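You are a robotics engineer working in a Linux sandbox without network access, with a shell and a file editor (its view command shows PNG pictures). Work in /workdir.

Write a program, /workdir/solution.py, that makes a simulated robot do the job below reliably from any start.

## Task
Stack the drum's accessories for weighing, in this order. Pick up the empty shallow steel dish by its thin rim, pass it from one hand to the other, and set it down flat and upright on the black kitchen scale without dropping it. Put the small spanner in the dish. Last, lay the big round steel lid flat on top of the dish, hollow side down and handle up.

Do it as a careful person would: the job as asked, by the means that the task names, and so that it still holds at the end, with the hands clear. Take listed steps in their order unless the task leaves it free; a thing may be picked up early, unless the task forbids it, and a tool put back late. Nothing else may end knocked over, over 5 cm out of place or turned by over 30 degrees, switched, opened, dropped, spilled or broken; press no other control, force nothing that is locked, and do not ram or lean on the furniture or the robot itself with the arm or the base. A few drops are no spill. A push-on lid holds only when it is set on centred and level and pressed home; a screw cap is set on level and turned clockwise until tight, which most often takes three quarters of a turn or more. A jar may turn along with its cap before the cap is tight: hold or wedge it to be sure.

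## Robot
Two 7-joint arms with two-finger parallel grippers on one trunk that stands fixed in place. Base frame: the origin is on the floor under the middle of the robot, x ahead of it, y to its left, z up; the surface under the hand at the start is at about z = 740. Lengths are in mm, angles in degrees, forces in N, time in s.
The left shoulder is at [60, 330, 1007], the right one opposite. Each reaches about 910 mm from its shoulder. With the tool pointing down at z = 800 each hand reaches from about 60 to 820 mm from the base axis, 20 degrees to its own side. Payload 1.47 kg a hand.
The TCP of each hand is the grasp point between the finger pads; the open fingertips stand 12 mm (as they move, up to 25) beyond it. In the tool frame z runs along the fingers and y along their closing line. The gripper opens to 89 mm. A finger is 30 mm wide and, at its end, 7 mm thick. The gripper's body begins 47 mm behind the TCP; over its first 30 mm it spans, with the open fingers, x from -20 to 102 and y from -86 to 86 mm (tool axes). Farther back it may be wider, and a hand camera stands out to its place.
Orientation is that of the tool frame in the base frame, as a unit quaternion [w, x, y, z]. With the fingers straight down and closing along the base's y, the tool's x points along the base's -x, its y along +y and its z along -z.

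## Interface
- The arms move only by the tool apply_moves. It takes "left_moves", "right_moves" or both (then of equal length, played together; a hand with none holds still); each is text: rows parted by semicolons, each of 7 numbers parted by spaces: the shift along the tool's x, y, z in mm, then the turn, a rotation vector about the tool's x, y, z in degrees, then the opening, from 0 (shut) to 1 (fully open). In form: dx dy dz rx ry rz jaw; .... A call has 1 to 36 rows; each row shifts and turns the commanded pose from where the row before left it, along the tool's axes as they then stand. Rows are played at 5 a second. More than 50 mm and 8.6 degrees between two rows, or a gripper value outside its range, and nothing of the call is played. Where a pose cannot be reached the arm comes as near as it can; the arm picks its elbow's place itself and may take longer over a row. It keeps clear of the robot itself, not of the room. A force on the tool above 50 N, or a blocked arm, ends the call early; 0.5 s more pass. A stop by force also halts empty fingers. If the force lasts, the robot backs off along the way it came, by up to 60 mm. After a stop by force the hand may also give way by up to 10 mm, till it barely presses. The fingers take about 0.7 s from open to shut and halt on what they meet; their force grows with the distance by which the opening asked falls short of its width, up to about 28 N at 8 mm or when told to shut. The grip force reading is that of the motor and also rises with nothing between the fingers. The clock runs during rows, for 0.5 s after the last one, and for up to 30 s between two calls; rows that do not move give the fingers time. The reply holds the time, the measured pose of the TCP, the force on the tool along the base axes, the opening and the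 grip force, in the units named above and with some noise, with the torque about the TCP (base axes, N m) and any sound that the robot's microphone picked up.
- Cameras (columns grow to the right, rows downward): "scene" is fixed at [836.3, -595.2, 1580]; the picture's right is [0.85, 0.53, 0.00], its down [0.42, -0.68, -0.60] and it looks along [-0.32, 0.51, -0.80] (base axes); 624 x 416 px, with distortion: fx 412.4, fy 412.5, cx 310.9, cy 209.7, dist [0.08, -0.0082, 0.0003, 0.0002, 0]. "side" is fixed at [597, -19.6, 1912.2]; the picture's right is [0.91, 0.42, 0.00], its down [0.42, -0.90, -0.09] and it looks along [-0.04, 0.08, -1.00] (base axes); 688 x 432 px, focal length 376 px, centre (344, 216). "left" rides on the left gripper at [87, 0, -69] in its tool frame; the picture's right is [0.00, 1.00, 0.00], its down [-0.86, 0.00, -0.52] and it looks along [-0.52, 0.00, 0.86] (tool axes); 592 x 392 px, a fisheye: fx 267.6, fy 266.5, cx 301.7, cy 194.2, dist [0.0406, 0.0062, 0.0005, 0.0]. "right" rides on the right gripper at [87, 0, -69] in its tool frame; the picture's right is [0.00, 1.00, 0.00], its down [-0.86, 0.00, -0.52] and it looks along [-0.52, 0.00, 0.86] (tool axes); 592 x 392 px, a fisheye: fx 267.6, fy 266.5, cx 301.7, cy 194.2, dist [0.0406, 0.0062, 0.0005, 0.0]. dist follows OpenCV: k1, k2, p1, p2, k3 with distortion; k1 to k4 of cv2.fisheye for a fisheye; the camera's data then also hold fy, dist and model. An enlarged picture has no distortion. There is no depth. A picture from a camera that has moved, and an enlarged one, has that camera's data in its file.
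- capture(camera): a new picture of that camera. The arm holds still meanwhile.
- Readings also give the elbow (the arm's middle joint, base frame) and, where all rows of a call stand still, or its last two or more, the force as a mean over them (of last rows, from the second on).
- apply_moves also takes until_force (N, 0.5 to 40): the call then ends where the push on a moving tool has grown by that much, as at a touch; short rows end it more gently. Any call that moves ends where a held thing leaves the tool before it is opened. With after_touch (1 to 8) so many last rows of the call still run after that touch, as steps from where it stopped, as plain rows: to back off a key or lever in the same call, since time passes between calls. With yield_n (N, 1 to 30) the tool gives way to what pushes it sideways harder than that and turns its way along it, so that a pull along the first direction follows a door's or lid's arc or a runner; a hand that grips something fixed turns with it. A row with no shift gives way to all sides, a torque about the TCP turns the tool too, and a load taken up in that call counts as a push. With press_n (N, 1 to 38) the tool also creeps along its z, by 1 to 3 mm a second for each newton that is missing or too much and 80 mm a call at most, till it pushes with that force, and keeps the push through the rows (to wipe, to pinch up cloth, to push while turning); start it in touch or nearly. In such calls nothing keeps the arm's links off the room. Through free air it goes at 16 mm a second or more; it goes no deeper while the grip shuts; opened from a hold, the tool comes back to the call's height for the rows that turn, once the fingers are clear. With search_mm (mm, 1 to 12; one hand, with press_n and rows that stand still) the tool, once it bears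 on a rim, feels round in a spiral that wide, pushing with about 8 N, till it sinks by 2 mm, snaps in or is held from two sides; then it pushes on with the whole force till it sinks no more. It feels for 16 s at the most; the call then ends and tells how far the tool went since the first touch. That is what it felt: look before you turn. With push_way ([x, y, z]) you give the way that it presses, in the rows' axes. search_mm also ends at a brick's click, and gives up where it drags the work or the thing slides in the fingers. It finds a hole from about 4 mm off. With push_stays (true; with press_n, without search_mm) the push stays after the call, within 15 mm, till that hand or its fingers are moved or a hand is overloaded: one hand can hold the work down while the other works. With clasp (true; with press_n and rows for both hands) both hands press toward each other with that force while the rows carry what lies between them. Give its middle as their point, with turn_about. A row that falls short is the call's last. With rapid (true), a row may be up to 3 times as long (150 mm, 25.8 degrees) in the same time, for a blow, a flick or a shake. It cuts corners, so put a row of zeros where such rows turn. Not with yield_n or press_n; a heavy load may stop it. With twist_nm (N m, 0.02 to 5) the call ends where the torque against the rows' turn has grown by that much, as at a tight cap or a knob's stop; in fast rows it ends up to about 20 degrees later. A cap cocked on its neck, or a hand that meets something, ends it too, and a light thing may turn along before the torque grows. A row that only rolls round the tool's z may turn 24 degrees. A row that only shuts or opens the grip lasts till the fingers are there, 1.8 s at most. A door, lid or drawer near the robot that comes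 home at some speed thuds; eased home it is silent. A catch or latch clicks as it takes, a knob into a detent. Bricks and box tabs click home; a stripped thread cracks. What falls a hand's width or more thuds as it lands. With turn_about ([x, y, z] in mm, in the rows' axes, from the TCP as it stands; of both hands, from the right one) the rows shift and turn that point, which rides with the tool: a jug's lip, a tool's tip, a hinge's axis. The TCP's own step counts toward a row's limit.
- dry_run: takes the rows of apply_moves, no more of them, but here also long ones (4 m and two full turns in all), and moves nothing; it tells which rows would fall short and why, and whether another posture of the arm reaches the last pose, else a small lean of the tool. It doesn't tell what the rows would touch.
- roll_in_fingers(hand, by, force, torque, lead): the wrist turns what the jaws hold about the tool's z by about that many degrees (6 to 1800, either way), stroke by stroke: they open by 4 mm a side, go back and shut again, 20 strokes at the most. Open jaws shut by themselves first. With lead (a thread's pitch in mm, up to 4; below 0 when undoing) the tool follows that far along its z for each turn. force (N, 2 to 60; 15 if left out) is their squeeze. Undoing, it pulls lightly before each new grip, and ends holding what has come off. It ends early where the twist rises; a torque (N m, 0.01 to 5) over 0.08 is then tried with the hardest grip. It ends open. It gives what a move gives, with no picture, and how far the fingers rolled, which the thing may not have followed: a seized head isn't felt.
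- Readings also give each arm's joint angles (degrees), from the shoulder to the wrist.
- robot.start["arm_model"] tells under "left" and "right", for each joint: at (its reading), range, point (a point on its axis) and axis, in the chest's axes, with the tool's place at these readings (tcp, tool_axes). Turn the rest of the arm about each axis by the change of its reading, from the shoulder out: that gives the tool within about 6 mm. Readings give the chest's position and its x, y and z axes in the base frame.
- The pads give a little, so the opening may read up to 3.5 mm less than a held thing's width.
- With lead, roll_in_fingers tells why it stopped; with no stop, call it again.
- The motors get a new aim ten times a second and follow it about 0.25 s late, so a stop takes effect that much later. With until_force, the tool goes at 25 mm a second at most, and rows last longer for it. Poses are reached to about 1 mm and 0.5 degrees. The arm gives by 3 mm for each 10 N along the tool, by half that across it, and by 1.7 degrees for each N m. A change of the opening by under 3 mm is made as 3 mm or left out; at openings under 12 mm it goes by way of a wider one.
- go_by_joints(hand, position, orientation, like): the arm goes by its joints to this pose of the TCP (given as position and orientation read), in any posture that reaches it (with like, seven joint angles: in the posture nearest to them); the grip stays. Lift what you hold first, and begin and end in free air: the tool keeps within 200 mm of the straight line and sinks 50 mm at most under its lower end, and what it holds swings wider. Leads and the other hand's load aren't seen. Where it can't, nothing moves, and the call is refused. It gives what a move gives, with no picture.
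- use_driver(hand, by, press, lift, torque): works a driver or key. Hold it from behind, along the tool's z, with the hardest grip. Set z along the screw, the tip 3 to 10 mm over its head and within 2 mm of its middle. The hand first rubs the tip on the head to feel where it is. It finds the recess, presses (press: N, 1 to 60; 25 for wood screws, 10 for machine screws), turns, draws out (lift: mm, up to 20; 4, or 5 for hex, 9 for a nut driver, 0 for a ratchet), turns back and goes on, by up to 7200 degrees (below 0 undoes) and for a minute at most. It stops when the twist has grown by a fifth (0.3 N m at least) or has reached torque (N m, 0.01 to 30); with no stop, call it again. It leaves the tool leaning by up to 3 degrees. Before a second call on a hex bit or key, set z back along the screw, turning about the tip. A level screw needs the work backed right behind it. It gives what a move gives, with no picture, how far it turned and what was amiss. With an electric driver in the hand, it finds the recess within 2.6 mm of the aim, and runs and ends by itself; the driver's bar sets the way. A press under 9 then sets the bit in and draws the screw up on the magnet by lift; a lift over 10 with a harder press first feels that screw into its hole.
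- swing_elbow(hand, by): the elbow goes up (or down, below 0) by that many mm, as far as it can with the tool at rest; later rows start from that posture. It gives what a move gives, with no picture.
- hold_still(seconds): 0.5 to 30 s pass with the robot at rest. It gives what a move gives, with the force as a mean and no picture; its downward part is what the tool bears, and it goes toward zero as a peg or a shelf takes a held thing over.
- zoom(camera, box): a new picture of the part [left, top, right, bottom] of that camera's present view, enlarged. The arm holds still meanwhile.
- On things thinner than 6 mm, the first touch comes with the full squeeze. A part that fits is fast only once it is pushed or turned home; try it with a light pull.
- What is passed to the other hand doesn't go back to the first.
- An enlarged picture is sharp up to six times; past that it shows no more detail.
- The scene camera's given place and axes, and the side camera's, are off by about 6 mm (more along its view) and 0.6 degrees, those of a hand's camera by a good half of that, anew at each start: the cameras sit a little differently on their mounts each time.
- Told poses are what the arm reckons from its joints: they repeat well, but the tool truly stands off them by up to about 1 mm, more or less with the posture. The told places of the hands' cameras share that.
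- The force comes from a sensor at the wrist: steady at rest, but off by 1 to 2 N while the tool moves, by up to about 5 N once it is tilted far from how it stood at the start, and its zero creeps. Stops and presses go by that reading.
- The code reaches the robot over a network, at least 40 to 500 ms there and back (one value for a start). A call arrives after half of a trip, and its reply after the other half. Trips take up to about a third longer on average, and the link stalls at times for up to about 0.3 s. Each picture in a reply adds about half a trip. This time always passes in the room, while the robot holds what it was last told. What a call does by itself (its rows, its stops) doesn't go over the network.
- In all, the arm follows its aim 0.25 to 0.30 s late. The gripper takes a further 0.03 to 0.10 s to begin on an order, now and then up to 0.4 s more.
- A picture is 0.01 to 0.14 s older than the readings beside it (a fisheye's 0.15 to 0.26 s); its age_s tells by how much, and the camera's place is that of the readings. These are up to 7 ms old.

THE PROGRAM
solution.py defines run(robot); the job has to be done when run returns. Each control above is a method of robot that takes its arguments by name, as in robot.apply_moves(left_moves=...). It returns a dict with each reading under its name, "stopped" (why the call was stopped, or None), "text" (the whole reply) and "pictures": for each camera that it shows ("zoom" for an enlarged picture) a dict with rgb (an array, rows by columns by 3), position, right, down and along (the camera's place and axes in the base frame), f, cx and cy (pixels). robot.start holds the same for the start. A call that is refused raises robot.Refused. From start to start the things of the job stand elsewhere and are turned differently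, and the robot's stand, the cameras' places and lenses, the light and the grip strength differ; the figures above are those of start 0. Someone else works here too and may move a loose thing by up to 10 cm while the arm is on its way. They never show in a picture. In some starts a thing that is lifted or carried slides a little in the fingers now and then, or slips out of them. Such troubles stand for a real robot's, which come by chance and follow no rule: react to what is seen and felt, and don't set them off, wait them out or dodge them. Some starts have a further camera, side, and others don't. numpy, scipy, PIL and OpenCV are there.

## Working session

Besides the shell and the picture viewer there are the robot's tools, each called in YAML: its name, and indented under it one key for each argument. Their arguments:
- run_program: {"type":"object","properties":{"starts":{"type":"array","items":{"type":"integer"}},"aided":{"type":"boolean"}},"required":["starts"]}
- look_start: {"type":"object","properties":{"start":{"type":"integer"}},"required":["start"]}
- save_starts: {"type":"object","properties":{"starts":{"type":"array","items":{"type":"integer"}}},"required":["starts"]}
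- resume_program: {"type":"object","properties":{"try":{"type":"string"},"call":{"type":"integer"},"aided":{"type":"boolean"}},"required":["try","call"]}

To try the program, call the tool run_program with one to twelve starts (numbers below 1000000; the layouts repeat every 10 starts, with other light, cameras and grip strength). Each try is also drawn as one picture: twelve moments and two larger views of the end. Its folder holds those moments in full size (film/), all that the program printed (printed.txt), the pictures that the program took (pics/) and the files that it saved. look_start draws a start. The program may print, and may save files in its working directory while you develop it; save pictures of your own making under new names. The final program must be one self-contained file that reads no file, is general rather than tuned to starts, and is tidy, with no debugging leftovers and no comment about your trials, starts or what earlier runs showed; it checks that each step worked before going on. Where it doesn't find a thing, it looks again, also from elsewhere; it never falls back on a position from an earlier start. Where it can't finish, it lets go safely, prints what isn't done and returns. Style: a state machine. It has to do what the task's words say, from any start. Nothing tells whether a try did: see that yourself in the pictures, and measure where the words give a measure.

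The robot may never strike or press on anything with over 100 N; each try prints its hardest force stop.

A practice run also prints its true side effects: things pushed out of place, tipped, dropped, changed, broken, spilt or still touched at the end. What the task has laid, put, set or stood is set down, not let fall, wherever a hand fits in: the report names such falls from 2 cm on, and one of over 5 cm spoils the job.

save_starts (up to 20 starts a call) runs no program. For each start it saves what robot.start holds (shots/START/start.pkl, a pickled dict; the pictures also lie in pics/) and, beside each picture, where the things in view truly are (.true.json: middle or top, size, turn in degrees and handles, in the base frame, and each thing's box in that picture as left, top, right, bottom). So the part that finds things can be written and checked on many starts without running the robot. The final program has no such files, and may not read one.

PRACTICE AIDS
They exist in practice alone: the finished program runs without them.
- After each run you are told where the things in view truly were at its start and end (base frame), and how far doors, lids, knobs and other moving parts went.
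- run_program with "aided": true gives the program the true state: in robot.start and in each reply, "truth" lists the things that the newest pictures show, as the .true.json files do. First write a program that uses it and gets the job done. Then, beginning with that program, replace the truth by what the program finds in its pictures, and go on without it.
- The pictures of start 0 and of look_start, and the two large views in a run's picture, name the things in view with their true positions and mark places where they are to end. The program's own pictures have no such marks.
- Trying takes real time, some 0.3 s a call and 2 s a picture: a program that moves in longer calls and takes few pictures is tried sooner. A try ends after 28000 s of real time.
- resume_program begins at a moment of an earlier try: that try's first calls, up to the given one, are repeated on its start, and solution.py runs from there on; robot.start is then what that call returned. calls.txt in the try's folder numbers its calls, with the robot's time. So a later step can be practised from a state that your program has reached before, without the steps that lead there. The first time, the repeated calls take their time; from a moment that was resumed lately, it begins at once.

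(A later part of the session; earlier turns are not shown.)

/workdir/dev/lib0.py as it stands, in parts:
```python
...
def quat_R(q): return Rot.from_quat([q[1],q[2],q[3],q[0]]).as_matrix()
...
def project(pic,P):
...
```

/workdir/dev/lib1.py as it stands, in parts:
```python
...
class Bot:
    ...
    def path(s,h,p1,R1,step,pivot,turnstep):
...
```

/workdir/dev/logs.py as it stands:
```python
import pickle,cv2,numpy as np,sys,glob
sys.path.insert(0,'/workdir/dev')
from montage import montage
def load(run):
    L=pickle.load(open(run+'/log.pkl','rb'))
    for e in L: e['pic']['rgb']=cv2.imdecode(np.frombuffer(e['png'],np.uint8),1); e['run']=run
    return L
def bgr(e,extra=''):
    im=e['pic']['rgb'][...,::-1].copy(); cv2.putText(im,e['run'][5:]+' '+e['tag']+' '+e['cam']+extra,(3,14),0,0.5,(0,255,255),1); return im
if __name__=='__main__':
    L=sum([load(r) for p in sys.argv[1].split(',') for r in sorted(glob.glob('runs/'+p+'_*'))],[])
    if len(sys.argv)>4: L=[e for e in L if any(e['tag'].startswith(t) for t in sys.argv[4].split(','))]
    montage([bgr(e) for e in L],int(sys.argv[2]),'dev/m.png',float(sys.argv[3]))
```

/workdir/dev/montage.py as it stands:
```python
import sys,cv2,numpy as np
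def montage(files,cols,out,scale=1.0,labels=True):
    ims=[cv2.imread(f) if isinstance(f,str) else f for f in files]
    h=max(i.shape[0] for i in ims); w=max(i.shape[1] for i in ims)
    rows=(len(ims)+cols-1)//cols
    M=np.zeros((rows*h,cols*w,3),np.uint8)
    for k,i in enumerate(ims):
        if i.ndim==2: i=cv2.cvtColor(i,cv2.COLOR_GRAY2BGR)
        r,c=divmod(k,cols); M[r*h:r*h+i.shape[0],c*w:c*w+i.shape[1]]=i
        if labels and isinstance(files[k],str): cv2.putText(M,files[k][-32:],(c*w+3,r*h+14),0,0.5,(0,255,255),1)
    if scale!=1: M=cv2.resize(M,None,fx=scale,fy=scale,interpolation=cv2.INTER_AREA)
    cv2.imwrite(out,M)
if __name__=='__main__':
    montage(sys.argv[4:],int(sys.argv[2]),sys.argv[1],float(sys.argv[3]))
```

run_program:
  starts: [0,2,3,4,5,6,7,8,9,11]
  aided: true

```text
start 0: the program ran to its end; ended at 132 s after 79 calls; force stops 0; side effects: none; picture: runs/006_start0/film.png
truly, at the start (base frame, mm): steel parts dish middle [619.0, -304.0, 761.0], turned -60.0 degrees; kitchen scale pan top [708.0, 10.0, 758.0], turned -90.0 degrees; spanner middle [542.0, 94.0, 743.0], turned 80.0 degrees; drum lid middle [569.0, 398.0, 772.0], turned -120.0 degrees; kitchen scale tare button middle [604.0, -45.0, 759.0], slid to -0.0 (shut 0.0, open 2.0); kitchen scale middle [690.0, 10.0, 749.0], turned -90.0 degrees
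truly, at the end (base frame, mm): steel parts dish middle [708.0, 10.0, 779.0], turned -14.0 degrees; kitchen scale pan top [708.0, 10.0, 758.0], turned -90.0 degrees; spanner middle [709.0, 9.0, 775.0], turned 65.0 degrees; drum lid middle [709.0, 11.0, 811.0], turned 154.0 degrees; kitchen scale tare button middle [604.0, -45.0, 759.0], slid to -0.0 (shut 0.0, open 2.0)
truly, parts that move: kitchen scale tare button slides from 0 (shut) to 2 (open) mm: -0 at the start, -0 to -0 on the way, -0 at the end

start 2: the program ran to its end; ended at 140 s after 81 calls; force stops 0; side effects: none; picture: runs/006_start2/film.png
truly, at the start (base frame, mm): steel parts dish middle [573.0, -311.0, 761.0], turned -158.0 degrees; kitchen scale pan top [708.0, -40.0, 758.0], turned -90.0 degrees; spanner middle [470.0, 90.0, 743.0], turned 44.0 degrees; drum lid middle [585.0, 400.0, 772.0], turned -134.0 degrees; kitchen scale tare button middle [604.0, -95.0, 759.0], slid to -0.0 (shut 0.0, open 2.0); kitchen scale middle [690.0, -40.0, 749.0], turned -90.0 degrees
truly, at the end (base frame, mm): steel parts dish middle [708.0, -39.0, 779.0], turned -113.0 degrees; kitchen scale pan top [708.0, -40.0, 758.0], turned -90.0 degrees; spanner middle [709.0, -39.0, 775.0], turned -119.0 degrees; drum lid middle [708.0, -39.0, 811.0], turned 150.0 degrees; kitchen scale tare button middle [604.0, -95.0, 759.0], slid to -0.0 (shut 0.0, open 2.0); kitchen scale middle [690.0, -40.0, 749.0], turned -90.0 degrees
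truly, parts that move: kitchen scale tare button slides from 0 (shut) to 2 (open) mm: -0 at the start, -0 to -0 on the way, -0 at the end

start 3: the program ran to its end; ended at 158 s after 83 calls; force stops 0; side effects: none; picture: runs/006_start3/film.png
truly, at the start (base frame, mm): steel parts dish middle [441.0, -353.0, 761.0], turned 110.0 degrees; kitchen scale pan top [608.0, -40.0, 758.0], turned -90.0 degrees; spanner middle [378.0, -16.0, 743.0], turned 17.0 degrees; drum lid middle [456.0, 392.0, 772.0], turned 100.0 degrees; kitchen scale tare button middle [504.0, -95.0, 759.0], slid to -0.0 (shut 0.0, open 2.0); kitchen scale middle [590.0, -40.0, 749.0], turned -90.0 degrees
truly, at the end (base frame, mm): steel parts dish middle [441.0, -353.0, 761.0], turned 110.0 degrees; kitchen scale pan top [608.0, -40.0, 758.0], turned -90.0 degrees; spanner middle [378.0, -16.0, 743.0], turned 17.0 degrees; drum lid middle [441.0, -336.0, 793.0], turned 119.0 degrees; spray bottle trigger middle [847.0, -735.0, 965.0], turned to -0.0 degrees (shut 0.0, open 20.0); polishing cloth middle [693.0, -632.0, 741.0], its own corners [[604.0, -560.0, 742.0], [621.0, -717.0, 741.0], [778.0, -702.0, 741.0], [761.0, -546.0, 741.0]], 100% lying open; kitchen scale middle [590.0, -40.0, 749.0], turned -90.0 degrees
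truly, parts that move: kitchen scale tare button slides from 0 (shut) to 2 (open) mm: -0 at the start, -0 to -0 on the way, -0 at the end; spray bottle trigger turns from 0 (shut) to 20 (open) degrees: -0 at the start, -0 to -0 on the way, -0 at the end

start 4: the program ran to its end; ended at 148 s after 80 calls; force stops 0; side effects: none; picture: runs/006_start4/film.png
truly, at the start (base frame, mm): steel parts dish middle [592.0, -196.0, 761.0], turned 15.0 degrees; kitchen scale pan top [658.0, 10.0, 758.0], turned -90.0 degrees; spanner middle [440.0, -17.0, 743.0], turned 171.0 degrees; drum lid middle [562.0, 394.0, 772.0], turned -40.0 degrees; kitchen scale tare button middle [554.0, -45.0, 759.0], slid to -0.0 (shut 0.0, open 2.0); kitchen scale middle [640.0, 10.0, 749.0], turned -90.0 degrees
truly, at the end (base frame, mm): steel parts dish middle [658.0, 10.0, 779.0], turned 60.0 degrees; kitchen scale pan top [658.0, 10.0, 758.0], turned -90.0 degrees; spanner middle [659.0, 11.0, 775.0], turned -60.0 degrees; drum lid middle [658.0, 9.0, 811.0], turned -28.0 degrees; kitchen scale tare button middle [554.0, -45.0, 759.0], slid to -0.0 (shut 0.0, open 2.0); kitchen scale middle [640.0, 10.0, 749.0], turned -90.0 degrees; polishing cloth middle [743.0, -582.0, 741.0], its own corners [[654.0, -510.0, 742.0], [671.0, -667.0, 741.0], [828.0, -652.0, 741.0], [811.0, -496.0, 741.0]], 100% lying open
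truly, parts that move: kitchen scale tare button slides from 0 (shut) to 2 (open) mm: -0 at the start, -0 to -0 on the way, -0 at the end

start 5: the program ran to its end; ended at 132 s after 80 calls; force stops 0; side effects: none; picture: runs/006_start5/film.png
truly, at the start (base frame, mm): steel parts dish middle [594.0, -357.0, 761.0], turned 126.0 degrees; kitchen scale pan top [658.0, 10.0, 758.0], turned -90.0 degrees; spanner middle [403.0, -248.0, 743.0], turned -71.0 degrees; drum lid middle [602.0, 342.0, 772.0], turned 163.0 degrees; kitchen scale tare button middle [554.0, -45.0, 759.0], slid to -0.0 (shut 0.0, open 2.0); kitchen scale middle [640.0, 10.0, 749.0], turned -90.0 degrees
truly, at the end (base frame, mm): steel parts dish middle [658.0, 11.0, 779.0], turned 172.0 degrees; kitchen scale pan top [658.0, 10.0, 758.0], turned -90.0 degrees; spanner middle [658.0, 10.0, 775.0], turned 120.0 degrees; drum lid middle [658.0, 10.0, 811.0], turned 152.0 degrees; kitchen scale tare button middle [554.0, -45.0, 759.0], slid to -0.0 (shut 0.0, open 2.0); kitchen scale middle [640.0, 10.0, 749.0], turned -90.0 degrees; polishing cloth middle [743.0, -582.0, 741.0], its own corners [[654.0, -510.0, 742.0], [671.0, -667.0, 741.0], [828.0, -652.0, 741.0], [811.0, -496.0, 741.0]], 100% lying open
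truly, parts that move: kitchen scale tare button slides from 0 (shut) to 2 (open) mm: -0 at the start, -0 to -0 on the way, -0 at the end

start 6: the program ran to its end; ended at 133 s after 80 calls; force stops 0; side effects: spanner was let fall 5 cm into its place; drum lid was let fall 4 cm into its place; picture: runs/006_start6/film.png
truly, at the start (base frame, mm): steel parts dish middle [522.0, -368.0, 761.0], turned -134.0 degrees; kitchen scale pan top [658.0, -40.0, 758.0], turned -90.0 degrees; spanner middle [407.0, 46.0, 743.0], turned 77.0 degrees; drum lid middle [527.0, 400.0, 772.0], turned 91.0 degrees; kitchen scale tare button middle [554.0, -95.0, 759.0], slid to -0.0 (shut 0.0, open 2.0); kitchen scale middle [640.0, -40.0, 749.0], turned -90.0 degrees
truly, at the end (base frame, mm): steel parts dish middle [523.0, -368.0, 761.0], turned -133.0 degrees; kitchen scale pan top [658.0, -40.0, 758.0], turned -90.0 degrees; spanner middle [435.0, -60.0, 743.0], turned 65.0 degrees; drum lid middle [521.0, -174.0, 803.0], turned 115.0 degrees; kitchen scale tare button middle [554.0, -95.0, 759.0], slid to -0.0 (shut 0.0, open 2.0); kitchen scale middle [640.0, -40.0, 749.0], turned -90.0 degrees; washer middle [858.0, -297.0, 760.0], turned -90.0 degrees; sleeve nut middle [878.0, -275.0, 763.0], turned 36.0 degrees; sleeve nut middle [874.0, -305.0, 763.0], turned 153.0 degrees; washer middle [880.0, -313.0, 768.0], turned -90.0 degrees; sleeve nut middle [896.0, -267.0, 764.0], turned -83.0 degrees; wide washer middle [872.0, -345.0, 766.0], turned -88.0 degrees; washer middle [862.0, -373.0, 760.0], turned -90.0 degrees; wide washer middle [907.0, -280.0, 760.0], turned 131.0 degrees; polishing cloth middle [743.0, -632.0, 741.0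], its own corners [[654.0, -560.0, 742.0], [671.0, -716.0, 741.0], [828.0, -702.0, 741.0], [811.0, -546.0, 741.0]], 100% lying open; sleeve nut middle [918.0, -256.0, 763.0], turned -16.0 degrees
truly, parts that move: kitchen scale tare button slides from 0 (shut) to 2 (open) mm: -0 at the start, -0 to -0 on the way, -0 at the end

start 7: the program ran to its end; ended at 158 s after 81 calls; force stops 0; side effects: drum lid was let fall 5 cm into its place; picture: runs/006_start7/film.png
truly, at the start (base frame, mm): steel parts dish middle [484.0, -379.0, 761.0], turned 170.0 degrees; kitchen scale pan top [658.0, -40.0, 758.0], turned -90.0 degrees; spanner middle [563.0, -218.0, 743.0], turned -92.0 degrees; drum lid middle [516.0, 407.0, 772.0], turned -107.0 degrees; kitchen scale tare button middle [554.0, -95.0, 759.0], slid to -0.0 (shut 0.0, open 2.0); kitchen scale middle [640.0, -40.0, 749.0], turned -90.0 degrees; polishing cloth middle [743.0, -632.0, 741.0], its own corners [[654.0, -560.0, 742.0], [671.0, -716.0, 741.0], [828.0, -702.0, 741.0], [811.0, -546.0, 741.0]], 100% lying open
truly, at the end (base frame, mm): steel parts dish middle [484.0, -380.0, 761.0], turned 171.0 degrees; kitchen scale pan top [658.0, -40.0, 758.0], turned -90.0 degrees; spanner middle [563.0, -218.0, 743.0], turned -92.0 degrees; drum lid middle [491.0, -199.0, 803.0], turned 151.0 degrees
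truly, parts that move: kitchen scale tare button slides from 0 (shut) to 2 (open) mm: -0 at the start, -0 to -0 on the way, -0 at the end

start 8: the program ran to its end; ended at 131 s after 83 calls; force stops 0; side effects: none; picture: runs/006_start8/film.png
truly, at the start (base frame, mm): steel parts dish middle [600.0, -391.0, 761.0], turned -68.0 degrees; kitchen scale pan top [658.0, -40.0, 758.0], turned -90.0 degrees; spanner middle [508.0, -229.0, 743.0], turned 134.0 degrees; drum lid middle [501.0, 393.0, 772.0], turned -86.0 degrees; kitchen scale tare button middle [554.0, -95.0, 759.0], slid to -0.0 (shut 0.0, open 2.0); kitchen scale middle [640.0, -40.0, 749.0], turned -90.0 degrees
truly, at the end (base frame, mm): steel parts dish middle [600.0, -391.0, 761.0], turned -68.0 degrees; kitchen scale pan top [658.0, -40.0, 758.0], turned -90.0 degrees; spanner middle [508.0, -229.0, 743.0], turned 134.0 degrees; drum lid middle [587.0, -262.0, 795.0], turned -58.0 degrees; washer middle [854.0, -432.0, 760.0], turned -90.0 degrees; washer middle [862.0, -373.0, 760.0], turned -90.0 degrees; polishing cloth middle [743.0, -632.0, 741.0], its own corners [[654.0, -560.0, 742.0], [671.0, -716.0, 741.0], [828.0, -702.0, 741.0], [811.0, -546.0, 741.0]], 100% lying open; sleeve nut middle [872.0, -403.0, 764.0], turned -23.0 degrees; wide washer middle [872.0, -345.0, 766.0], turned -88.0 degrees
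truly, parts that move: kitchen scale tare button slides from 0 (shut) to 2 (open) mm: -0 at the start, -0 to -0 on the way, -0 at the end

start 9: the program ran to its end; ended at 129 s after 79 calls; force stops 0; side effects: none; picture: runs/006_start9/film.png
truly, at the start (base frame, mm): steel parts dish middle [574.0, -223.0, 761.0], turned -115.0 degrees; kitchen scale pan top [608.0, 10.0, 758.0], turned -90.0 degrees; spanner middle [429.0, 94.0, 743.0], turned -59.0 degrees; drum lid middle [544.0, 452.0, 772.0], turned 179.0 degrees; kitchen scale tare button middle [504.0, -45.0, 759.0], slid to -0.0 (shut 0.0, open 2.0); kitchen scale middle [590.0, 10.0, 749.0], turned -90.0 degrees
truly, at the end (base frame, mm): steel parts dish middle [608.0, 11.0, 779.0], turned -71.0 degrees; kitchen scale pan top [608.0, 10.0, 758.0], turned -90.0 degrees; spanner middle [608.0, 10.0, 775.0], turned -120.0 degrees; drum lid middle [608.0, 11.0, 811.0], turned 150.0 degrees; kitchen scale tare button middle [504.0, -45.0, 759.0], slid to -0.0 (shut 0.0, open 2.0); kitchen scale middle [590.0, 10.0, 749.0], turned -90.0 degrees; washer middle [804.0, -383.0, 760.0], turned -90.0 degrees; washer middle [811.0, -323.0, 760.0], turned -90.0 degrees; polishing cloth middle [693.0, -582.0, 741.0], its own corners [[604.0, -510.0, 742.0], [621.0, -667.0, 741.0], [778.0, -652.0, 741.0], [761.0, -496.0, 741.0]], 100% lying open; washer middle [808.0, -247.0, 760.0], turned -90.0 degrees; sleeve nut middle [822.0, -353.0, 764.0], turned -23.0 degrees; wide washer middle [822.0, -295.0, 766.0], turned -88.0 degrees; sleeve nut middle [825.0, -286.0, 763.0], turned -145.0 degrees; washer middle [830.0, -338.0, 760.0], turned 38.0 degrees; sleeve nut middle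 [824.0, -255.0, 763.0], turned 153.0 degrees; sleeve nut middle [835.0, -334.0, 765.0], turned -123.0 degrees
truly, parts that move: kitchen scale tare button slides from 0 (shut) to 2 (open) mm: -0 at the start, -0 to -0 on the way, -0 at the end

start 11: the program ran to its end; ended at 142 s after 81 calls; force stops 0; side effects: none; picture: runs/006_start11/film.png
truly, at the start (base frame, mm): steel parts dish middle [608.0, -322.0, 761.0], turned -142.0 degrees; kitchen scale pan top [708.0, -40.0, 758.0], turned -90.0 degrees; spanner middle [442.0, -168.0, 743.0], turned 94.0 degrees; drum lid middle [600.0, 330.0, 772.0], turned -143.0 degrees; kitchen scale tare button middle [604.0, -95.0, 759.0], slid to -0.0 (shut 0.0, open 2.0); kitchen scale middle [690.0, -40.0, 749.0], turned -90.0 degrees
truly, at the end (base frame, mm): steel parts dish middle [708.0, -37.0, 779.0], turned -144.0 degrees; kitchen scale pan top [717.0, -24.0, 758.0], turned -94.0 degrees; spanner middle [442.0, -168.0, 743.0], turned 94.0 degrees; drum lid middle [708.0, -38.0, 811.0], turned 151.0 degrees; kitchen scale tare button middle [609.0, -71.0, 759.0], slid to -0.0 (shut 0.0, open 2.0)
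truly, parts that move: kitchen scale tare button slides from 0 (shut) to 2 (open) mm: -0 at the start, -0 to -0 on the way, -0 at the end
```

```bash
cd /workdir; f(){ grep -v 'as was asked' $1 | sed 's/ T \[[^]]*\]//' | cut -c1-170; }; f runs/006_start3/printed.txt | head -28; for s in 6 7 8 11; do echo == $s; f runs/006_start$s/printed.txt | head -9; done
```

```text
    see dish_far [441.0, -353.0, 761.0] 110.0 0
   ! 17.7 ['right hand out of reach, approached as far as the arm can: row 9 (row 9: joint 2, 7 at its end (1 is at the shoulder); short by 
    see dish_far [441.0, -353.0, 761.0] 110.0 0
   ! 19.4 ['right hand out of reach, approached as far as the arm can: row 2 (row 2: joint 2, 7 at its end (1 is at the shoulder); short by 
    see dish_near [441.0, -353.0, 761.0] 110.0 0
   ! 21.2 ['right hand out of reach, approached as far as the arm can: row 2 (row 2: joint 2, 7 at its end (1 is at the shoulder); short by 
    see dish_at [441.0, -353.0, 761.0] 110.0 0
grip right t 23.3 [401.4, -378.6, 933.5] F [0.33, 0.23, -0.1] w 0.0 gf 20.5 q [-126. -116.   46.  130.   75.  140.  175.]
lift right t 26.2 [401.6, -378.8, 973.6] F [0.24, 0.02, -0.1] w 0.0 gf 20.8 q [-127. -107.   44.  125.   68.  138.  174.]
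    see dish_held [441.0, -353.0, 761.0] 110.0 0
   ! 28.0 ['right hand out of reach, approached as far as the arm can: row 2 (row 2: joint 2, 7 at its end (1 is at the shoulder); short by 
carry right t 28.0 [411.6, -370.7, 969.8] F [0.5, 0.1, 0.0] w 0.0 gf 20.9 q [-138. -116.   34.  122.   74.  150.  175.]
    see dish_held [441.0, -353.0, 761.0] 110.0 0
   ! 32.1 ['left hand out of reach, approached as far as the arm can: row 13 (row 13: the arm would meet the other arm; short by 20.0 mm and
    see dish_offer [441.0, -353.0, 761.0] 110.0 0
   ! 33.9 ['left hand out of reach, approached as far as the arm can: row 2 (row 2: the arm would meet the other arm; short by 4.0 mm and 0.
at left t 33.9 [448.9, -114.0, 869.6] F [-0.2, 0.0, -0.1] w 35.7 gf 0.0 q [ 39.  23.   7. 106.  13.  43.  28.]
    see dish_offer_at [441.0, -353.0, 761.0] 110.0 0
grip left t 36.0 [449.0, -113.9, 869.8] F [-0.14, -0.01, -0.15] w 0.0 gf 22.3 q [ 39.  23.   7. 106.  13.  43.  28.]
grip right t 36.0 [411.5, -370.8, 969.8] F [0.19, -0.01, 0.12] w 0.0 gf 21.1 q [-138. -116.   35.  122.   74.  150.  175.]
rel left t 37.6 [449.0, -114.0, 869.8] F [-0.13, -0.04, -0.13] w 0.0 gf 22.5 q [ 39.  23.   7. 106.  13.  43.  28.]
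rel right t 37.6 [411.6, -370.9, 969.8] F [0.21, -0.02, 0.11] w 32.1 gf 0.0 q [-138. -116.   35.  122.   74.  150.  175.]
    see dish_held [441.0, -353.0, 761.0] 110.0 0
set left t 58.8 [617.2, 200.3, 875.7] F [-0.3, -0.3, 0.2] w 0.0 gf 22.4 q [ 10.  25.  -2. 100.  18.  56. -11.]
    see dish_set [441.0, -353.0, 761.0] 110.0 0
    see dish_on [441.0, -353.0, 761.0] 110.0 0
   ! 71.7 ["right hand out of reach, approached as far as the arm can: row 2 (row 2: the arm would meet the robot's body; short by 18.0 mm a
    see sp_far [378.0, -16.0, 743.0] 17.0 1
== 6
    see dish_far [522.0, -368.0, 761.0] -134.0 0
   ! 16.3 ['right hand out of reach, approached as far as the arm can: row 8 (row 8: joint 2, 7 at its end (1 is at the shoulder); short by 
    see dish_far [522.0, -368.0, 761.0] -134.0 0
   ! 18.4 ['right hand out of reach, approached as far as the arm can: row 2 (row 2: joint 2, 7 at its end (1 is at the shoulder); short by 
    see dish_near [522.0, -368.0, 761.0] -134.0 0
   ! 19.6 ['right hand out of reach, approached as far as the arm can: row 2 (row 2: joint 2, 7 at its end (1 is at the shoulder); short by 
    see dish_at [522.0, -368.0, 761.0] -134.0 0
grip right t 21.3 [484.5, -389.2, 935.0] F [0.11, -0.08, -0.12] w 0.0 gf 20.8 q [-138. -116.   42.  116.   90.  143.  175.]
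lift right t 23.9 [484.3, -389.8, 975.8] F [-0.03, -0.09, -0.2] w 0.0 gf 20.7 q [-133. -103.   46.  112.   80.  135.  174.]
== 7
    see dish_far [484.0, -379.0, 761.0] 170.0 0
   ! 18.3 ['right hand out of reach, approached as far as the arm can: row 9 (row 9: joint 2, 7 at its end (1 is at the shoulder); short by 
    see dish_far [484.0, -379.0, 761.0] 170.0 0
   ! 20.2 ['right hand out of reach, approached as far as the arm can: row 2 (row 2: joint 2, 7 at its end (1 is at the shoulder); short by 
    see dish_near [484.0, -379.0, 761.0] 170.0 0
   ! 22.1 ['right hand out of reach, approached as far as the arm can: row 2 (row 2: joint 2, 7 at its end (1 is at the shoulder); short by 
    see dish_at [484.0, -379.0, 761.0] 170.0 0
grip right t 24.4 [445.9, -401.7, 932.9] F [-0.06, -0.05, -0.06] w 0.0 gf 22.9 q [-134. -116.   44.  122.   83.  141.  176.]
lift right t 27.4 [445.9, -402.2, 973.7] F [-0.13, 0.02, -0.22] w 0.0 gf 23.0 q [-133. -105.   45.  118.   75.  136.  175.]
== 8
    see dish_far [600.0, -391.0, 761.0] -68.0 0
   ! 16.0 ['right hand out of reach, approached as far as the arm can: row 7 (row 7: joint 7 at its end (1 is at the shoulder); short by 4.0
    see dish_far [600.0, -391.0, 761.0] -68.0 0
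   ! 17.2 ['right hand out of reach, approached as far as the arm can: row 2 (row 2: joint 7 at its end (1 is at the shoulder); short by 4.0
    see dish_near [600.0, -391.0, 761.0] -68.0 0
   ! 18.4 ['right hand out of reach, approached as far as the arm can: row 2 (row 2: joint 7 at its end (1 is at the shoulder); short by 4.0
    see dish_at [600.0, -391.0, 761.0] -68.0 0
grip right t 19.8 [569.7, -404.7, 937.8] F [-0.2, -0.36, 0.01] w 0.0 gf 18.0 q [-135.  -98.   57.  100.   88.  124.  176.]
lift right t 22.5 [569.0, -404.7, 977.9] F [0.11, -0.47, 0.09] w 0.0 gf 18.1 q [-137.  -92.   55.   95.   85.  125.  175.]
== 11
    see dish_far [608.0, -322.0, 761.0] -142.0 0
   ! 17.1 ['right hand out of reach, approached as far as the arm can: row 6 (row 6: joint 7 at its end (1 is at the shoulder); short by 4.0
    see dish_far [608.0, -322.0, 761.0] -142.0 0
   ! 18.8 ['right hand out of reach, approached as far as the arm can: row 2 (row 2: joint 7 at its end (1 is at the shoulder); short by 4.0
    see dish_near [608.0, -322.0, 761.0] -142.0 0
   ! 20.4 ['right hand out of reach, approached as far as the arm can: row 2 (row 2: joint 7 at its end (1 is at the shoulder); short by 4.0
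    see dish_at [608.0, -322.0, 761.0] -142.0 0
grip right t 22.2 [579.8, -333.2, 940.5] F [0.03, -0.09, -0.02] w 0.0 gf 23.2 q [-128.  -98.   56.   99.   90.  125.  175.]
lift right t 25.1 [579.3, -333.2, 980.9] F [-0.05, -0.18, -0.13] w 0.0 gf 22.9 q [-131.  -94.   53.   95.   88.  127.  175.]
```

```bash
cd /workdir; python3 -c "
import pickle,numpy as np,sys
for i in range(20):
    s=pickle.load(open(f'shots/{i}/start.pkl','rb'))
    print(i,np.round(s['left_joint angles']),np.round(s['left_elbow']),np.round(s['right_joint angles']),np.round(s['right_elbow']))
sys.path.insert(0,'dev')
from logs import *
for r in ('006_start0','006_start5'):
  for e in load('runs/'+r):
    if e['tag'] in('scale','survey','dish_far','dish_at','dish_offer_at','sp_at','sp_set','lid_far','lid_at','lid_set'): h=e['cam']; print(e['tag'],h,np.round(e['read'][h+'_joint angles']),np.round(e['read'][h+'_elbow']))
"
```

```text
0 [  40.  -13.  -14.  122.   -3.   71. -153.] [  56.  350. 1304.] [  82.  -30.  -48.  119.  -22.   82. -139.] [  82. -448. 1279.]
1 [   4.    7.   25.  102.   -3.   72. -151.] [ 143.  303. 1292.] [  64.  -32.  -46.  124.  -23.   80. -153.] [  40. -458. 1275.]
2 [  59.  -11.  -28.  113.   -5.   77. -148.] [  77.  350. 1303.] [  74.  -44.  -41.  123.  -27.   93. -139.] [  45. -507. 1246.]
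3 [  33.   -7.    9.  110.    1.   77. -139.] [  69.  315. 1304.] [-67. -22.  44. 111.  15.  85. 153.] [  65. -249. 1293.]
4 [  76.  -19.  -54.  119.  -16.   73. -151.] [  85.  406. 1294.] [  82.  -26.  -50.  123.  -20.   76. -140.] [  86. -433. 1285.]
5 [  29.    0.    4.  109.    0.   71. -146.] [ 104.  301. 1300.] [  74.  -44.  -41.  124.  -27.   92. -139.] [  44. -508. 1245.]
6 [  33.   -8.    8.  111.    1.   76. -139.] [  67.  316. 1304.] [-62. -34.  45. 120.  23.  86. 156.] [  31. -195. 1271.]
7 [  34.  -10.    5.  109.    1.   81. -141.] [  58.  326. 1305.] [-60. -18.  48. 124.  14.  69. 161.] [  66. -264. 1297.]
8 [  37.  -10.    3.  113.    1.   78. -141.] [  57.  329. 1305.] [-62. -27.  39. 114.  17.  88. 153.] [  43. -228. 1286.]
9 [  53.  -10.  -24.  115.   -4.   74. -149.] [  76.  344. 1304.] [  82.  -25.  -49.  120.  -19.   77. -140.] [  87. -427. 1287.]
10 [  40.  -13.  -14.  115.   -3.   78. -152.] [  56.  350. 1304.] [  85.  -37.  -61.  121.  -32.   81. -144.] [  93. -491. 1255.]
11 [  29.    1.    5.  108.   -0.   71. -146.] [ 107.  299. 1299.] [-60. -17.  42. 108.  11.  85. 160.] [  67. -272. 1299.]
12 [  61.  -24.  -22.  116.   -9.   86. -139.] [  41.  406. 1294.] [  80.  -33.  -47.  122.  -24.   82. -138.] [  76. -463. 1273.]
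13 [  20.    1.    6.  110.   -0.   69. -154.] [ 111.  306. 1299.] [-64. -38.  51. 124.  29.  83. 156.] [  30. -172. 1258.]
14 [  39.  -18.  -15.  124.   -5.   74. -154.] [  34.  369. 1301.] [  83.  -23.  -50.  119.  -18.   77. -140.] [  89. -417. 1290.]
15 [  23.    6.   15.  105.   -2.   69. -142.] [ 129.  286. 1293.] [  87.  -48.  -50.  117.  -35.   97. -136.] [  90. -526. 1229.]
16 [  29.    1.    5.  108.   -0.   71. -146.] [ 107.  299. 1299.] [-75. -26.  59. 119.  23.  76. 156.] [  75. -216. 1281.]
17 [  12.    4.   17.   97.   -1.   80. -150.] [ 124.  300. 1296.] [  73.  -49.  -39.  124.  -28.   97. -139.] [  33. -526. 1230.]
18 [  33.  -10.    7.  112.    1.   78. -141.] [  59.  324. 1305.] [  84.  -49.  -52.  122.  -36.   93. -137.] [  82. -532. 1224.]
19 [  65.  -16.  -41.  111.  -10.   82. -153.] [  73.  383. 1300.] [  88.  -37.  -62.  120.  -32.   81. -142.] [ 101. -488. 1256.]
scale left [  36.   31.  -12.   82.    7.   68. -147.] [ 223.  225. 1233.]
survey left [ 38. -11. -27. 128.  -6.  61. -16.] [  67.  355. 1304.]
dish_far right [ 125.  -32. -110.  101.  -32.   71. -146.] [ 198. -439. 1247.]
dish_far right [ 124.   -5. -135.  132.   23.   35.   16.] [ 125. -359. 1296.]
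dish_at right [ 138.  -25. -145.  131.    8.   17.   27.] [ 201. -415. 1255.]
dish_offer_at left [ 28.  51. -20.  68.  40.  63.  -3.] [ 298.  225. 1151.]
sp_at left [ 38.  30. -13. 112.  10.  38. -81.] [ 218.  220. 1234.]
sp_set left [ 32.  52.  -8.  71.   8.  45. -94.] [ 289.  198. 1144.]
lid_far left [ 27.  12. -37. 109.   8.  62. -14.] [ 164.  312. 1285.]
lid_at left [ 40.  24. -44. 128.   2.  25.  58.] [ 202.  258. 1259.]
lid_set left [ 34.  46. -11.  78.  12.  40.  -7.] [ 269.  200. 1175.]
scale left [  27.   21.    3.   96.   -1.   63. -140.] [ 197.  257. 1261.]
survey left [ 19. -10.  -9. 128.  -2.  62. -19.] [  65.  337. 1305.]
dish_far right [ 110.  -33. -100.  106.  -35.   72. -149.] [ 167. -470. 1247.]
dish_far right [ 108.   -3. -127.  133.   25.   38.    8.] [ 115. -361. 1298.]
dish_at right [ 125.  -24. -139.  134.    7.   18.   21.] [ 177. -438. 1258.]
dish_offer_at left [22. 39. -5. 87. 29. 51. -0.] [ 271.  252. 1201.]
sp_at right [ 130.   -8. -119.  153.  -16.   24.   96.] [ 136. -350. 1294.]
sp_set right [ 170.  -64. -119.   80.  -65.   59.  -58.] [ 339. -331. 1110.]
lid_far left [ 13.  15. -16. 102.   5.  64.  -4.] [ 185.  317. 1277.]
lid_at left [  5.  19.  -6. 127.  25.  18. -39.] [ 206.  323. 1266.]
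lid_set left [32. 36. -4. 94.  4. 33. -2.] [ 244.  221. 1214.]
```

```bash
cd /workdir; for s in 0 2 4 5 9; do echo == $s; grep -E 'see|LOST|out of reach' runs/006_start$s/printed.txt | sed 's/    see //; s/\.0//g' | tr '\n' ';' ; echo; grep -E '^(grip|lift|down|touch)' runs/006_start$s/printed.txt | sed 's/ T \[[^]]*\]//; s/ q .*//; s/ t [0-9.]* \[[^,]*,[^,]*,/ z/' | tr '\n' ';'; echo; done
```

```text
== 0
dish_far [619, -304, 761] -60 0;dish_far [619, -304, 761] -60 0;dish_near [619, -304, 761] -60 0;dish_at [619, -304, 761] -60 0;dish_held [618, -303, 801] -59 1;dish_held [707, 10, 813] -14 1;dish_offer [707, 10, 813] -14 1;dish_offer_at [707, 10, 813] -14 1;dish_held [707, 10, 811] -14 1;dish_set [708, 10, 779] -14 0;dish_on [708, 10, 779] -14 0;sp_far [542, 94, 743] 80 1;sp_near [542, 94, 743] 80 1;sp_at [542, 94, 743] 80 1;sp_held [542, 94, 772] 81 1;sp_over [707, 11, 815] 64 12;sp_set [709, 10, 776] 64 12;sp_in [709, 9, 775] 65 1;lid_far [569, 398, 772] -120 0;lid_near [569, 398, 772] -120 0;lid_at [569, 398, 772] -120 0;lid_held [571, 397, 803] -120 0;lid_over [706, 10, 853] 154 0;lid_set [709, 11, 811] 154 0;lid_on [709, 11, 811] 154 0;end [709, 11, 811] 154 0;
grip right z 778.6] F [0.67, 0.23, -0.07] w 6.4 gf 27.5;lift right z 818.0] F [0.16, 0.64, -3.07] w 6.0 gf 27.6;grip left z 830.2] F [-0.33, 0.8, -0.24] w 6.4 gf 27.7;grip right z 830.5] F [-0.27, -0.02, -3.12] w 6.0 gf 27.9;touch left z 765.2] F [-0.2, -0.1, 0.4] w 23.7 gf 0.7;grip left z 765.2] F [0.15, 0.05, 0.02] w 9.2 gf 28.1;lift left z 795.3] F [0.1, 0.02, -0.42] w 9.2 gf 27.9;down left z 798.2] F [0.1, 0.0, 0.2] w 9.2 gf 28.1;grip left z 805.9] F [-0.15, 0.02, 0.08] w 9.7 gf 28.0;lift left z 835.3] F [0.0, 0.05, -3.28] w 9.7 gf 27.9;down left z 843.7] F [0.4, -0.1, -1.8] w 9.7 gf 28.2;
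== 2
dish_far [573, -311, 761] -158 0;dish_far [573, -311, 761] -158 0;dish_near [591, -385, 761] -158 0;dish_near [591, -385, 761] -158 0;dish_at [591, -385, 761] -158 0;dish_held [590, -385, 800] -158 0;dish_held [707, -40, 812] -113 1;dish_offer [707, -40, 812] -113 1;dish_offer_at [707, -40, 812] -113 1;dish_held [707, -41, 810] -113 1;dish_set [708, -39, 779] -113 0;dish_on [708, -39, 779] -113 0;sp_far [470, 90, 743] 44 1;sp_near [470, 90, 743] 44 1;sp_at [470, 90, 743] 44 1;sp_held [470, 90, 772] 45 1;sp_over [708, -40, 815] -119 12;sp_set [708, -38, 776] -119 12;sp_in [709, -39, 775] -119 1;lid_far [585, 400, 772] -134 0;lid_near [585, 400, 772] -134 0;lid_at [585, 400, 772] -134 0;lid_held [586, 399, 802] -134 0;lid_over [707, -38, 853] 150 0;lid_set [708, -39, 811] 150 0;lid_on [708, -39, 811] 150 0;end [708, -39, 811] 150 0;
grip right z 778.4] F [-1.56, -0.65, 0.61] w 5.9 gf 25.1;lift right z 817.6] F [-1.14, -0.27, -2.47] w 5.9 gf 26.1;grip left z 829.5] F [-0.35, 0.46, -0.24] w 5.9 gf 26.0;grip right z 830.6] F [-0.82, -1.59, -2.06] w 5.9 gf 25.3;touch left z 765.4] F [0.2, -0.1, 0.6] w 23.6 gf 0.2;grip left z 765.3] F [0.17, -0.09, 0.29] w 9.3 gf 25.5;lift left z 795.0] F [-0.02, -0.05, -0.27] w 9.3 gf 26.4;down left z 798.3] F [0.1, -0.1, 0.3] w 9.3 gf 25.4;grip left z 805.8] F [-0.1, 0.13, 0.42] w 9.6 gf 25.8;lift left z 835.9] F [0.42, -0.11, -3.15] w 9.6 gf 25.8;down left z 844.6] F [-0.1, -0.3, -2.1] w 9.6 gf 26.3;
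== 4
dish_far [592, -196, 761] 15 0;dish_far [592, -196, 761] 15 0;dish_near [592, -196, 761] 15 0;dish_at [592, -196, 761] 15 0;dish_held [592, -196, 800] 15 1;dish_held [658, 10, 813] 60 1;dish_offer [658, 10, 813] 60 1;dish_offer_at [658, 10, 813] 60 1;dish_held [659, 10, 811] 61 1;dish_set [658, 10, 779] 60 0;dish_on [658, 10, 779] 60 0;sp_far [440, -17, 743] 171 1;sp_near [440, -17, 743] 171 1;sp_at [440, -17, 743] 171 1;sp_held [440, -18, 772] 172 1;sp_over [659, 10, 814] -60 12;sp_set [658, 11, 776] -60 12;sp_in [659, 11, 775] -60 1;lid_far [562, 394, 772] -40 0;lid_near [562, 394, 772] -40 0;lid_at [562, 394, 772] -40 0;lid_held [562, 394, 802] -40 0;lid_over [659, 10, 852] -28 0;lid_set [658, 9, 811] -28 0;lid_on [658, 9, 811] -28 0;end [658, 9, 811] -28 0;
grip right z 777.8] F [-1.61, -1.21, 0.88] w 6.1 gf 20.4;lift right z 818.0] F [-1.03, -0.8, -2.22] w 6.1 gf 20.3;grip left z 830.3] F [-0.51, -0.16, 0.2] w 6.1 gf 20.3;grip right z 830.6] F [-0.36, -0.68, -2.83] w 6.1 gf 20.5;touch right z 765.1] F [0.2, 0.3, -0.1] w 24.3 gf 0.0;grip right z 765.1] F [0.29, 0.19, -0.15] w 9.1 gf 21.1;lift right z 794.9] F [0.22, 0.14, -0.49] w 9.1 gf 21.0;down right z 798.4] F [-0.3, 0.0, 0.4] w 9.1 gf 21.1;grip left z 806.7] F [-0.22, 0.11, -0.21] w 9.5 gf 20.9;lift left z 836.5] F [-0.38, 0.28, -3.55] w 9.5 gf 20.5;down left z 845.3] F [0.2, 0.5, -2.7] w 9.5 gf 20.5;
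== 5
dish_far [594, -357, 761] 126 0;dish_far [594, -357, 761] 126 0;dish_near [594, -357, 761] 126 0;dish_at [594, -357, 761] 126 0;dish_held [593, -357, 800] 126 1;dish_held [658, 9, 813] 172 0;dish_offer [658, 9, 813] 172 0;dish_offer_at [657, 9, 813] 172 0;dish_held [658, 8, 811] 172 1;dish_set [658, 11, 779] 172 0;dish_on [658, 11, 779] 172 0;sp_far [403, -248, 743] -71 1;sp_near [403, -248, 743] -71 1;sp_at [403, -248, 743] -71 1;sp_held [403, -248, 773] -70 1;sp_over [658, 10, 812] 120 12;sp_set [658, 10, 776] 120 11;sp_in [658, 11, 775] 120 1;lid_far [602, 342, 772] 163 0;lid_near [602, 342, 772] 163 0;lid_at [602, 342, 772] 163 0;lid_held [601, 340, 802] 163 0;lid_over [659, 11, 853] 152 0;lid_set [658, 10, 811] 152 0;lid_on [658, 10, 811] 152 0;end [658, 10, 811] 152 0;
grip right z 778.2] F [-0.22, -0.08, 0.3] w 5.9 gf 24.6;lift right z 818.3] F [-0.18, -0.09, -2.93] w 5.9 gf 24.8;grip left z 830.1] F [0.06, 0.97, 0.27] w 5.6 gf 25.0;grip right z 831.3] F [-0.02, -0.98, -2.73] w 5.9 gf 24.6;touch right z 765.5] F [-0.2, 0.2, 0.5] w 24.1 gf 0.1;grip right z 765.4] F [-0.03, -0.12, 0.08] w 9.2 gf 24.9;lift right z 795.6] F [0.04, -0.02, -0.21] w 9.2 gf 24.8;down right z 798.9] F [-0.1, -0.2, -0.2] w 9.2 gf 24.1;grip left z 806.9] F [-0.07, 0.72, 0.18] w 9.5 gf 25.2;lift left z 836.6] F [-0.04, 0.23, -3.28] w 9.5 gf 24.9;down left z 845.8] F [0.0, 0.4, -1.6] w 9.5 gf 25.0;
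== 9
dish_far [574, -223, 761] -115 0;dish_far [574, -223, 761] -115 0;dish_near [574, -223, 761] -115 0;dish_at [574, -223, 761] -115 0;dish_held [574, -223, 801] -115 1;dish_held [608, 10, 813] -71 0;dish_offer [608, 10, 813] -71 0;dish_offer_at [608, 10, 813] -71 1;dish_held [608, 9, 811] -71 1;dish_set [608, 11, 779] -71 0;dish_on [608, 11, 779] -71 0;sp_far [429, 94, 743] -59 1;sp_near [429, 94, 743] -59 1;sp_at [429, 94, 743] -59 1;sp_held [428, 94, 773] -58 1;sp_over [609, 10, 815] -120 12;sp_set [608, 10, 776] -120 12;sp_in [608, 10, 775] -120 1;lid_far [544, 452, 772] 179 0;lid_near [544, 452, 772] 179 0;lid_at [544, 452, 772] 179 0;lid_held [544, 452, 803] 179 0;lid_over [609, 11, 854] 150 0;lid_set [608, 11, 811] 150 0;lid_on [608, 11, 811] 150 0;end [608, 11, 811] 150 0;
grip right z 778.2] F [-0.25, -0.22, 0.72] w 5.6 gf 27.7;lift right z 818.1] F [0.46, -0.09, -2.5] w 5.6 gf 27.1;grip left z 830.5] F [0.37, 0.33, -0.1] w 5.6 gf 27.5;grip right z 831.2] F [0.49, 0.05, -2.16] w 5.6 gf 27.7;touch left z 765.6] F [0.2, 0.1, 0.3] w 23.6 gf 0.2;grip left z 765.6] F [0.14, -0.13, -0.11] w 9.2 gf 27.5;lift left z 795.5] F [-0.02, -0.14, -0.37] w 9.2 gf 28.1;down left z 798.7] F [0.1, 0.1, 0.4] w 9.2 gf 27.5;grip left z 804.0] F [0.1, -0.09, -0.05] w 9.5 gf 28.0;lift left z 834.3] F [0.25, -0.07, -3.5] w 9.5 gf 27.9;down left z 843.1] F [0.3, 0.2, -2.1] w 9.5 gf 27.9;
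```

```bash
cd /workdir; cat > dev/f.py <<'E'
import sys; sys.path.insert(0,'dev')
from lib0 import *
from montage import montage
ims=[]
for i in range(20):
    s=pickle.load(open(f'shots/{i}/start.pkl','rb'))
    print(i,[(c,p['rgb'].shape[:2],p['f'],p.get('model')) for c,p in s['pictures'].items() if c!='right'])
    for h in('left','right'):
        if (i,h) not in((7,'right'),(9,'right'),(1,'left')): continue
        pic=s['pictures'][h]; p=np.array(s[h+'_position']); R=quat_R(s[h+'_orientation'])
        print(R.T@(pic['position']-p))
        im=(255*(pic['rgb'][...,::-1]/255.)**0.5).astype(np.uint8); K=4
        im=cv2.resize(im,None,fx=K,fy=K,interpolation=cv2.INTER_CUBIC)
        for sg in(-1,1):
            for x in(-15,15):
                for y in(44.4,51.4):
                    for z in(12,2,-8,-18,-28):
                        u=project(pic,p+R@[x,sg*y,z]); cv2.circle(im,tuple(int(v) for v in u*K),3,(0,255,0) if x>0 else (0,0,255),-1)
        ims.append(im[215*K:350*K,80*K:520*K])
montage(ims,1,'dev/m.png')
E
python3 dev/f.py
```

```text
0 [('scene', (416, 624), 412.4, 'radial'), ('left', (392, 592), 267.6, 'fisheye'), ('side', (432, 688), 376.0, None)]
1 [('scene', (416, 624), 542.7, 'radial'), ('left', (392, 592), 267.6, 'fisheye'), ('side', (432, 688), 382.9, None)]
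[ 85.7  -0.5 -69.8]
2 [('scene', (416, 624), 509.5, 'radial'), ('left', (392, 592), 267.6, 'fisheye'), ('side', (432, 688), 521.3, None)]
3 [('scene', (416, 624), 538.5, 'radial'), ('left', (392, 592), 267.6, 'fisheye'), ('side', (432, 688), 399.9, None)]
4 [('scene', (416, 624), 501.3, 'radial'), ('left', (392, 592), 267.6, 'fisheye'), ('side', (432, 688), 400.9, None)]
5 [('scene', (416, 624), 508.2, 'radial'), ('left', (392, 592), 267.6, 'fisheye'), ('side', (432, 688), 593.5, None)]
6 [('scene', (416, 624), 452.5, 'radial'), ('left', (392, 592), 267.6, 'fisheye'), ('side', (432, 688), 593.5, None)]
7 [('scene', (416, 624), 520.5, 'radial'), ('left', (392, 592), 267.6, 'fisheye'), ('side', (432, 688), 557.9, None)]
[ 87.7  -0.2 -69.3]
8 [('scene', (416, 624), 477.2, 'radial'), ('left', (392, 592), 267.6, 'fisheye'), ('side', (432, 688), 589.1, None)]
9 [('scene', (416, 624), 450.2, 'radial'), ('left', (392, 592), 267.6, 'fisheye'), ('side', (432, 688), 593.5, None)]
[ 86.9  -0.3 -68.7]
10 [('scene', (416, 624), 511.4, 'radial'), ('left', (392, 592), 267.6, 'fisheye'), ('side', (432, 688), 380.5, None)]
11 [('scene', (416, 624), 537.2, 'radial'), ('left', (392, 592), 267.6, 'fisheye'), ('side', (432, 688), 532.5, None)]
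12 [('scene', (416, 624), 421.0, 'radial'), ('left', (392, 592), 267.6, 'fisheye'), ('side', (432, 688), 392.8, None)]
13 [('scene', (416, 624), 492.7, 'radial'), ('left', (392, 592), 267.6, 'fisheye'), ('side', (432, 688), 524.0, None)]
14 [('scene', (416, 624), 547.6, 'radial'), ('left', (392, 592), 267.6, 'fisheye'), ('side', (432, 688), 591.4, None)]
15 [('scene', (416, 624), 495.6, 'radial'), ('left', (392, 592), 267.6, 'fisheye'), ('side', (432, 688), 382.3, None)]
16 [('scene', (416, 624), 478.9, 'radial'), ('left', (392, 592), 267.6, 'fisheye'), ('side', (432, 688), 362.1, None)]
17 [('scene', (416, 624), 521.0, 'radial'), ('left', (392, 592), 267.6, 'fisheye'), ('side', (432, 688), 476.0, None)]
18 [('scene', (416, 624), 388.5, 'radial'), ('left', (392, 592), 267.6, 'fisheye'), ('side', (432, 688), 394.1, None)]
19 [('scene', (416, 624), 547.6, 'radial'), ('left', (392, 592), 267.6, 'fisheye'), ('side', (432, 688), 445.5, None)]
```

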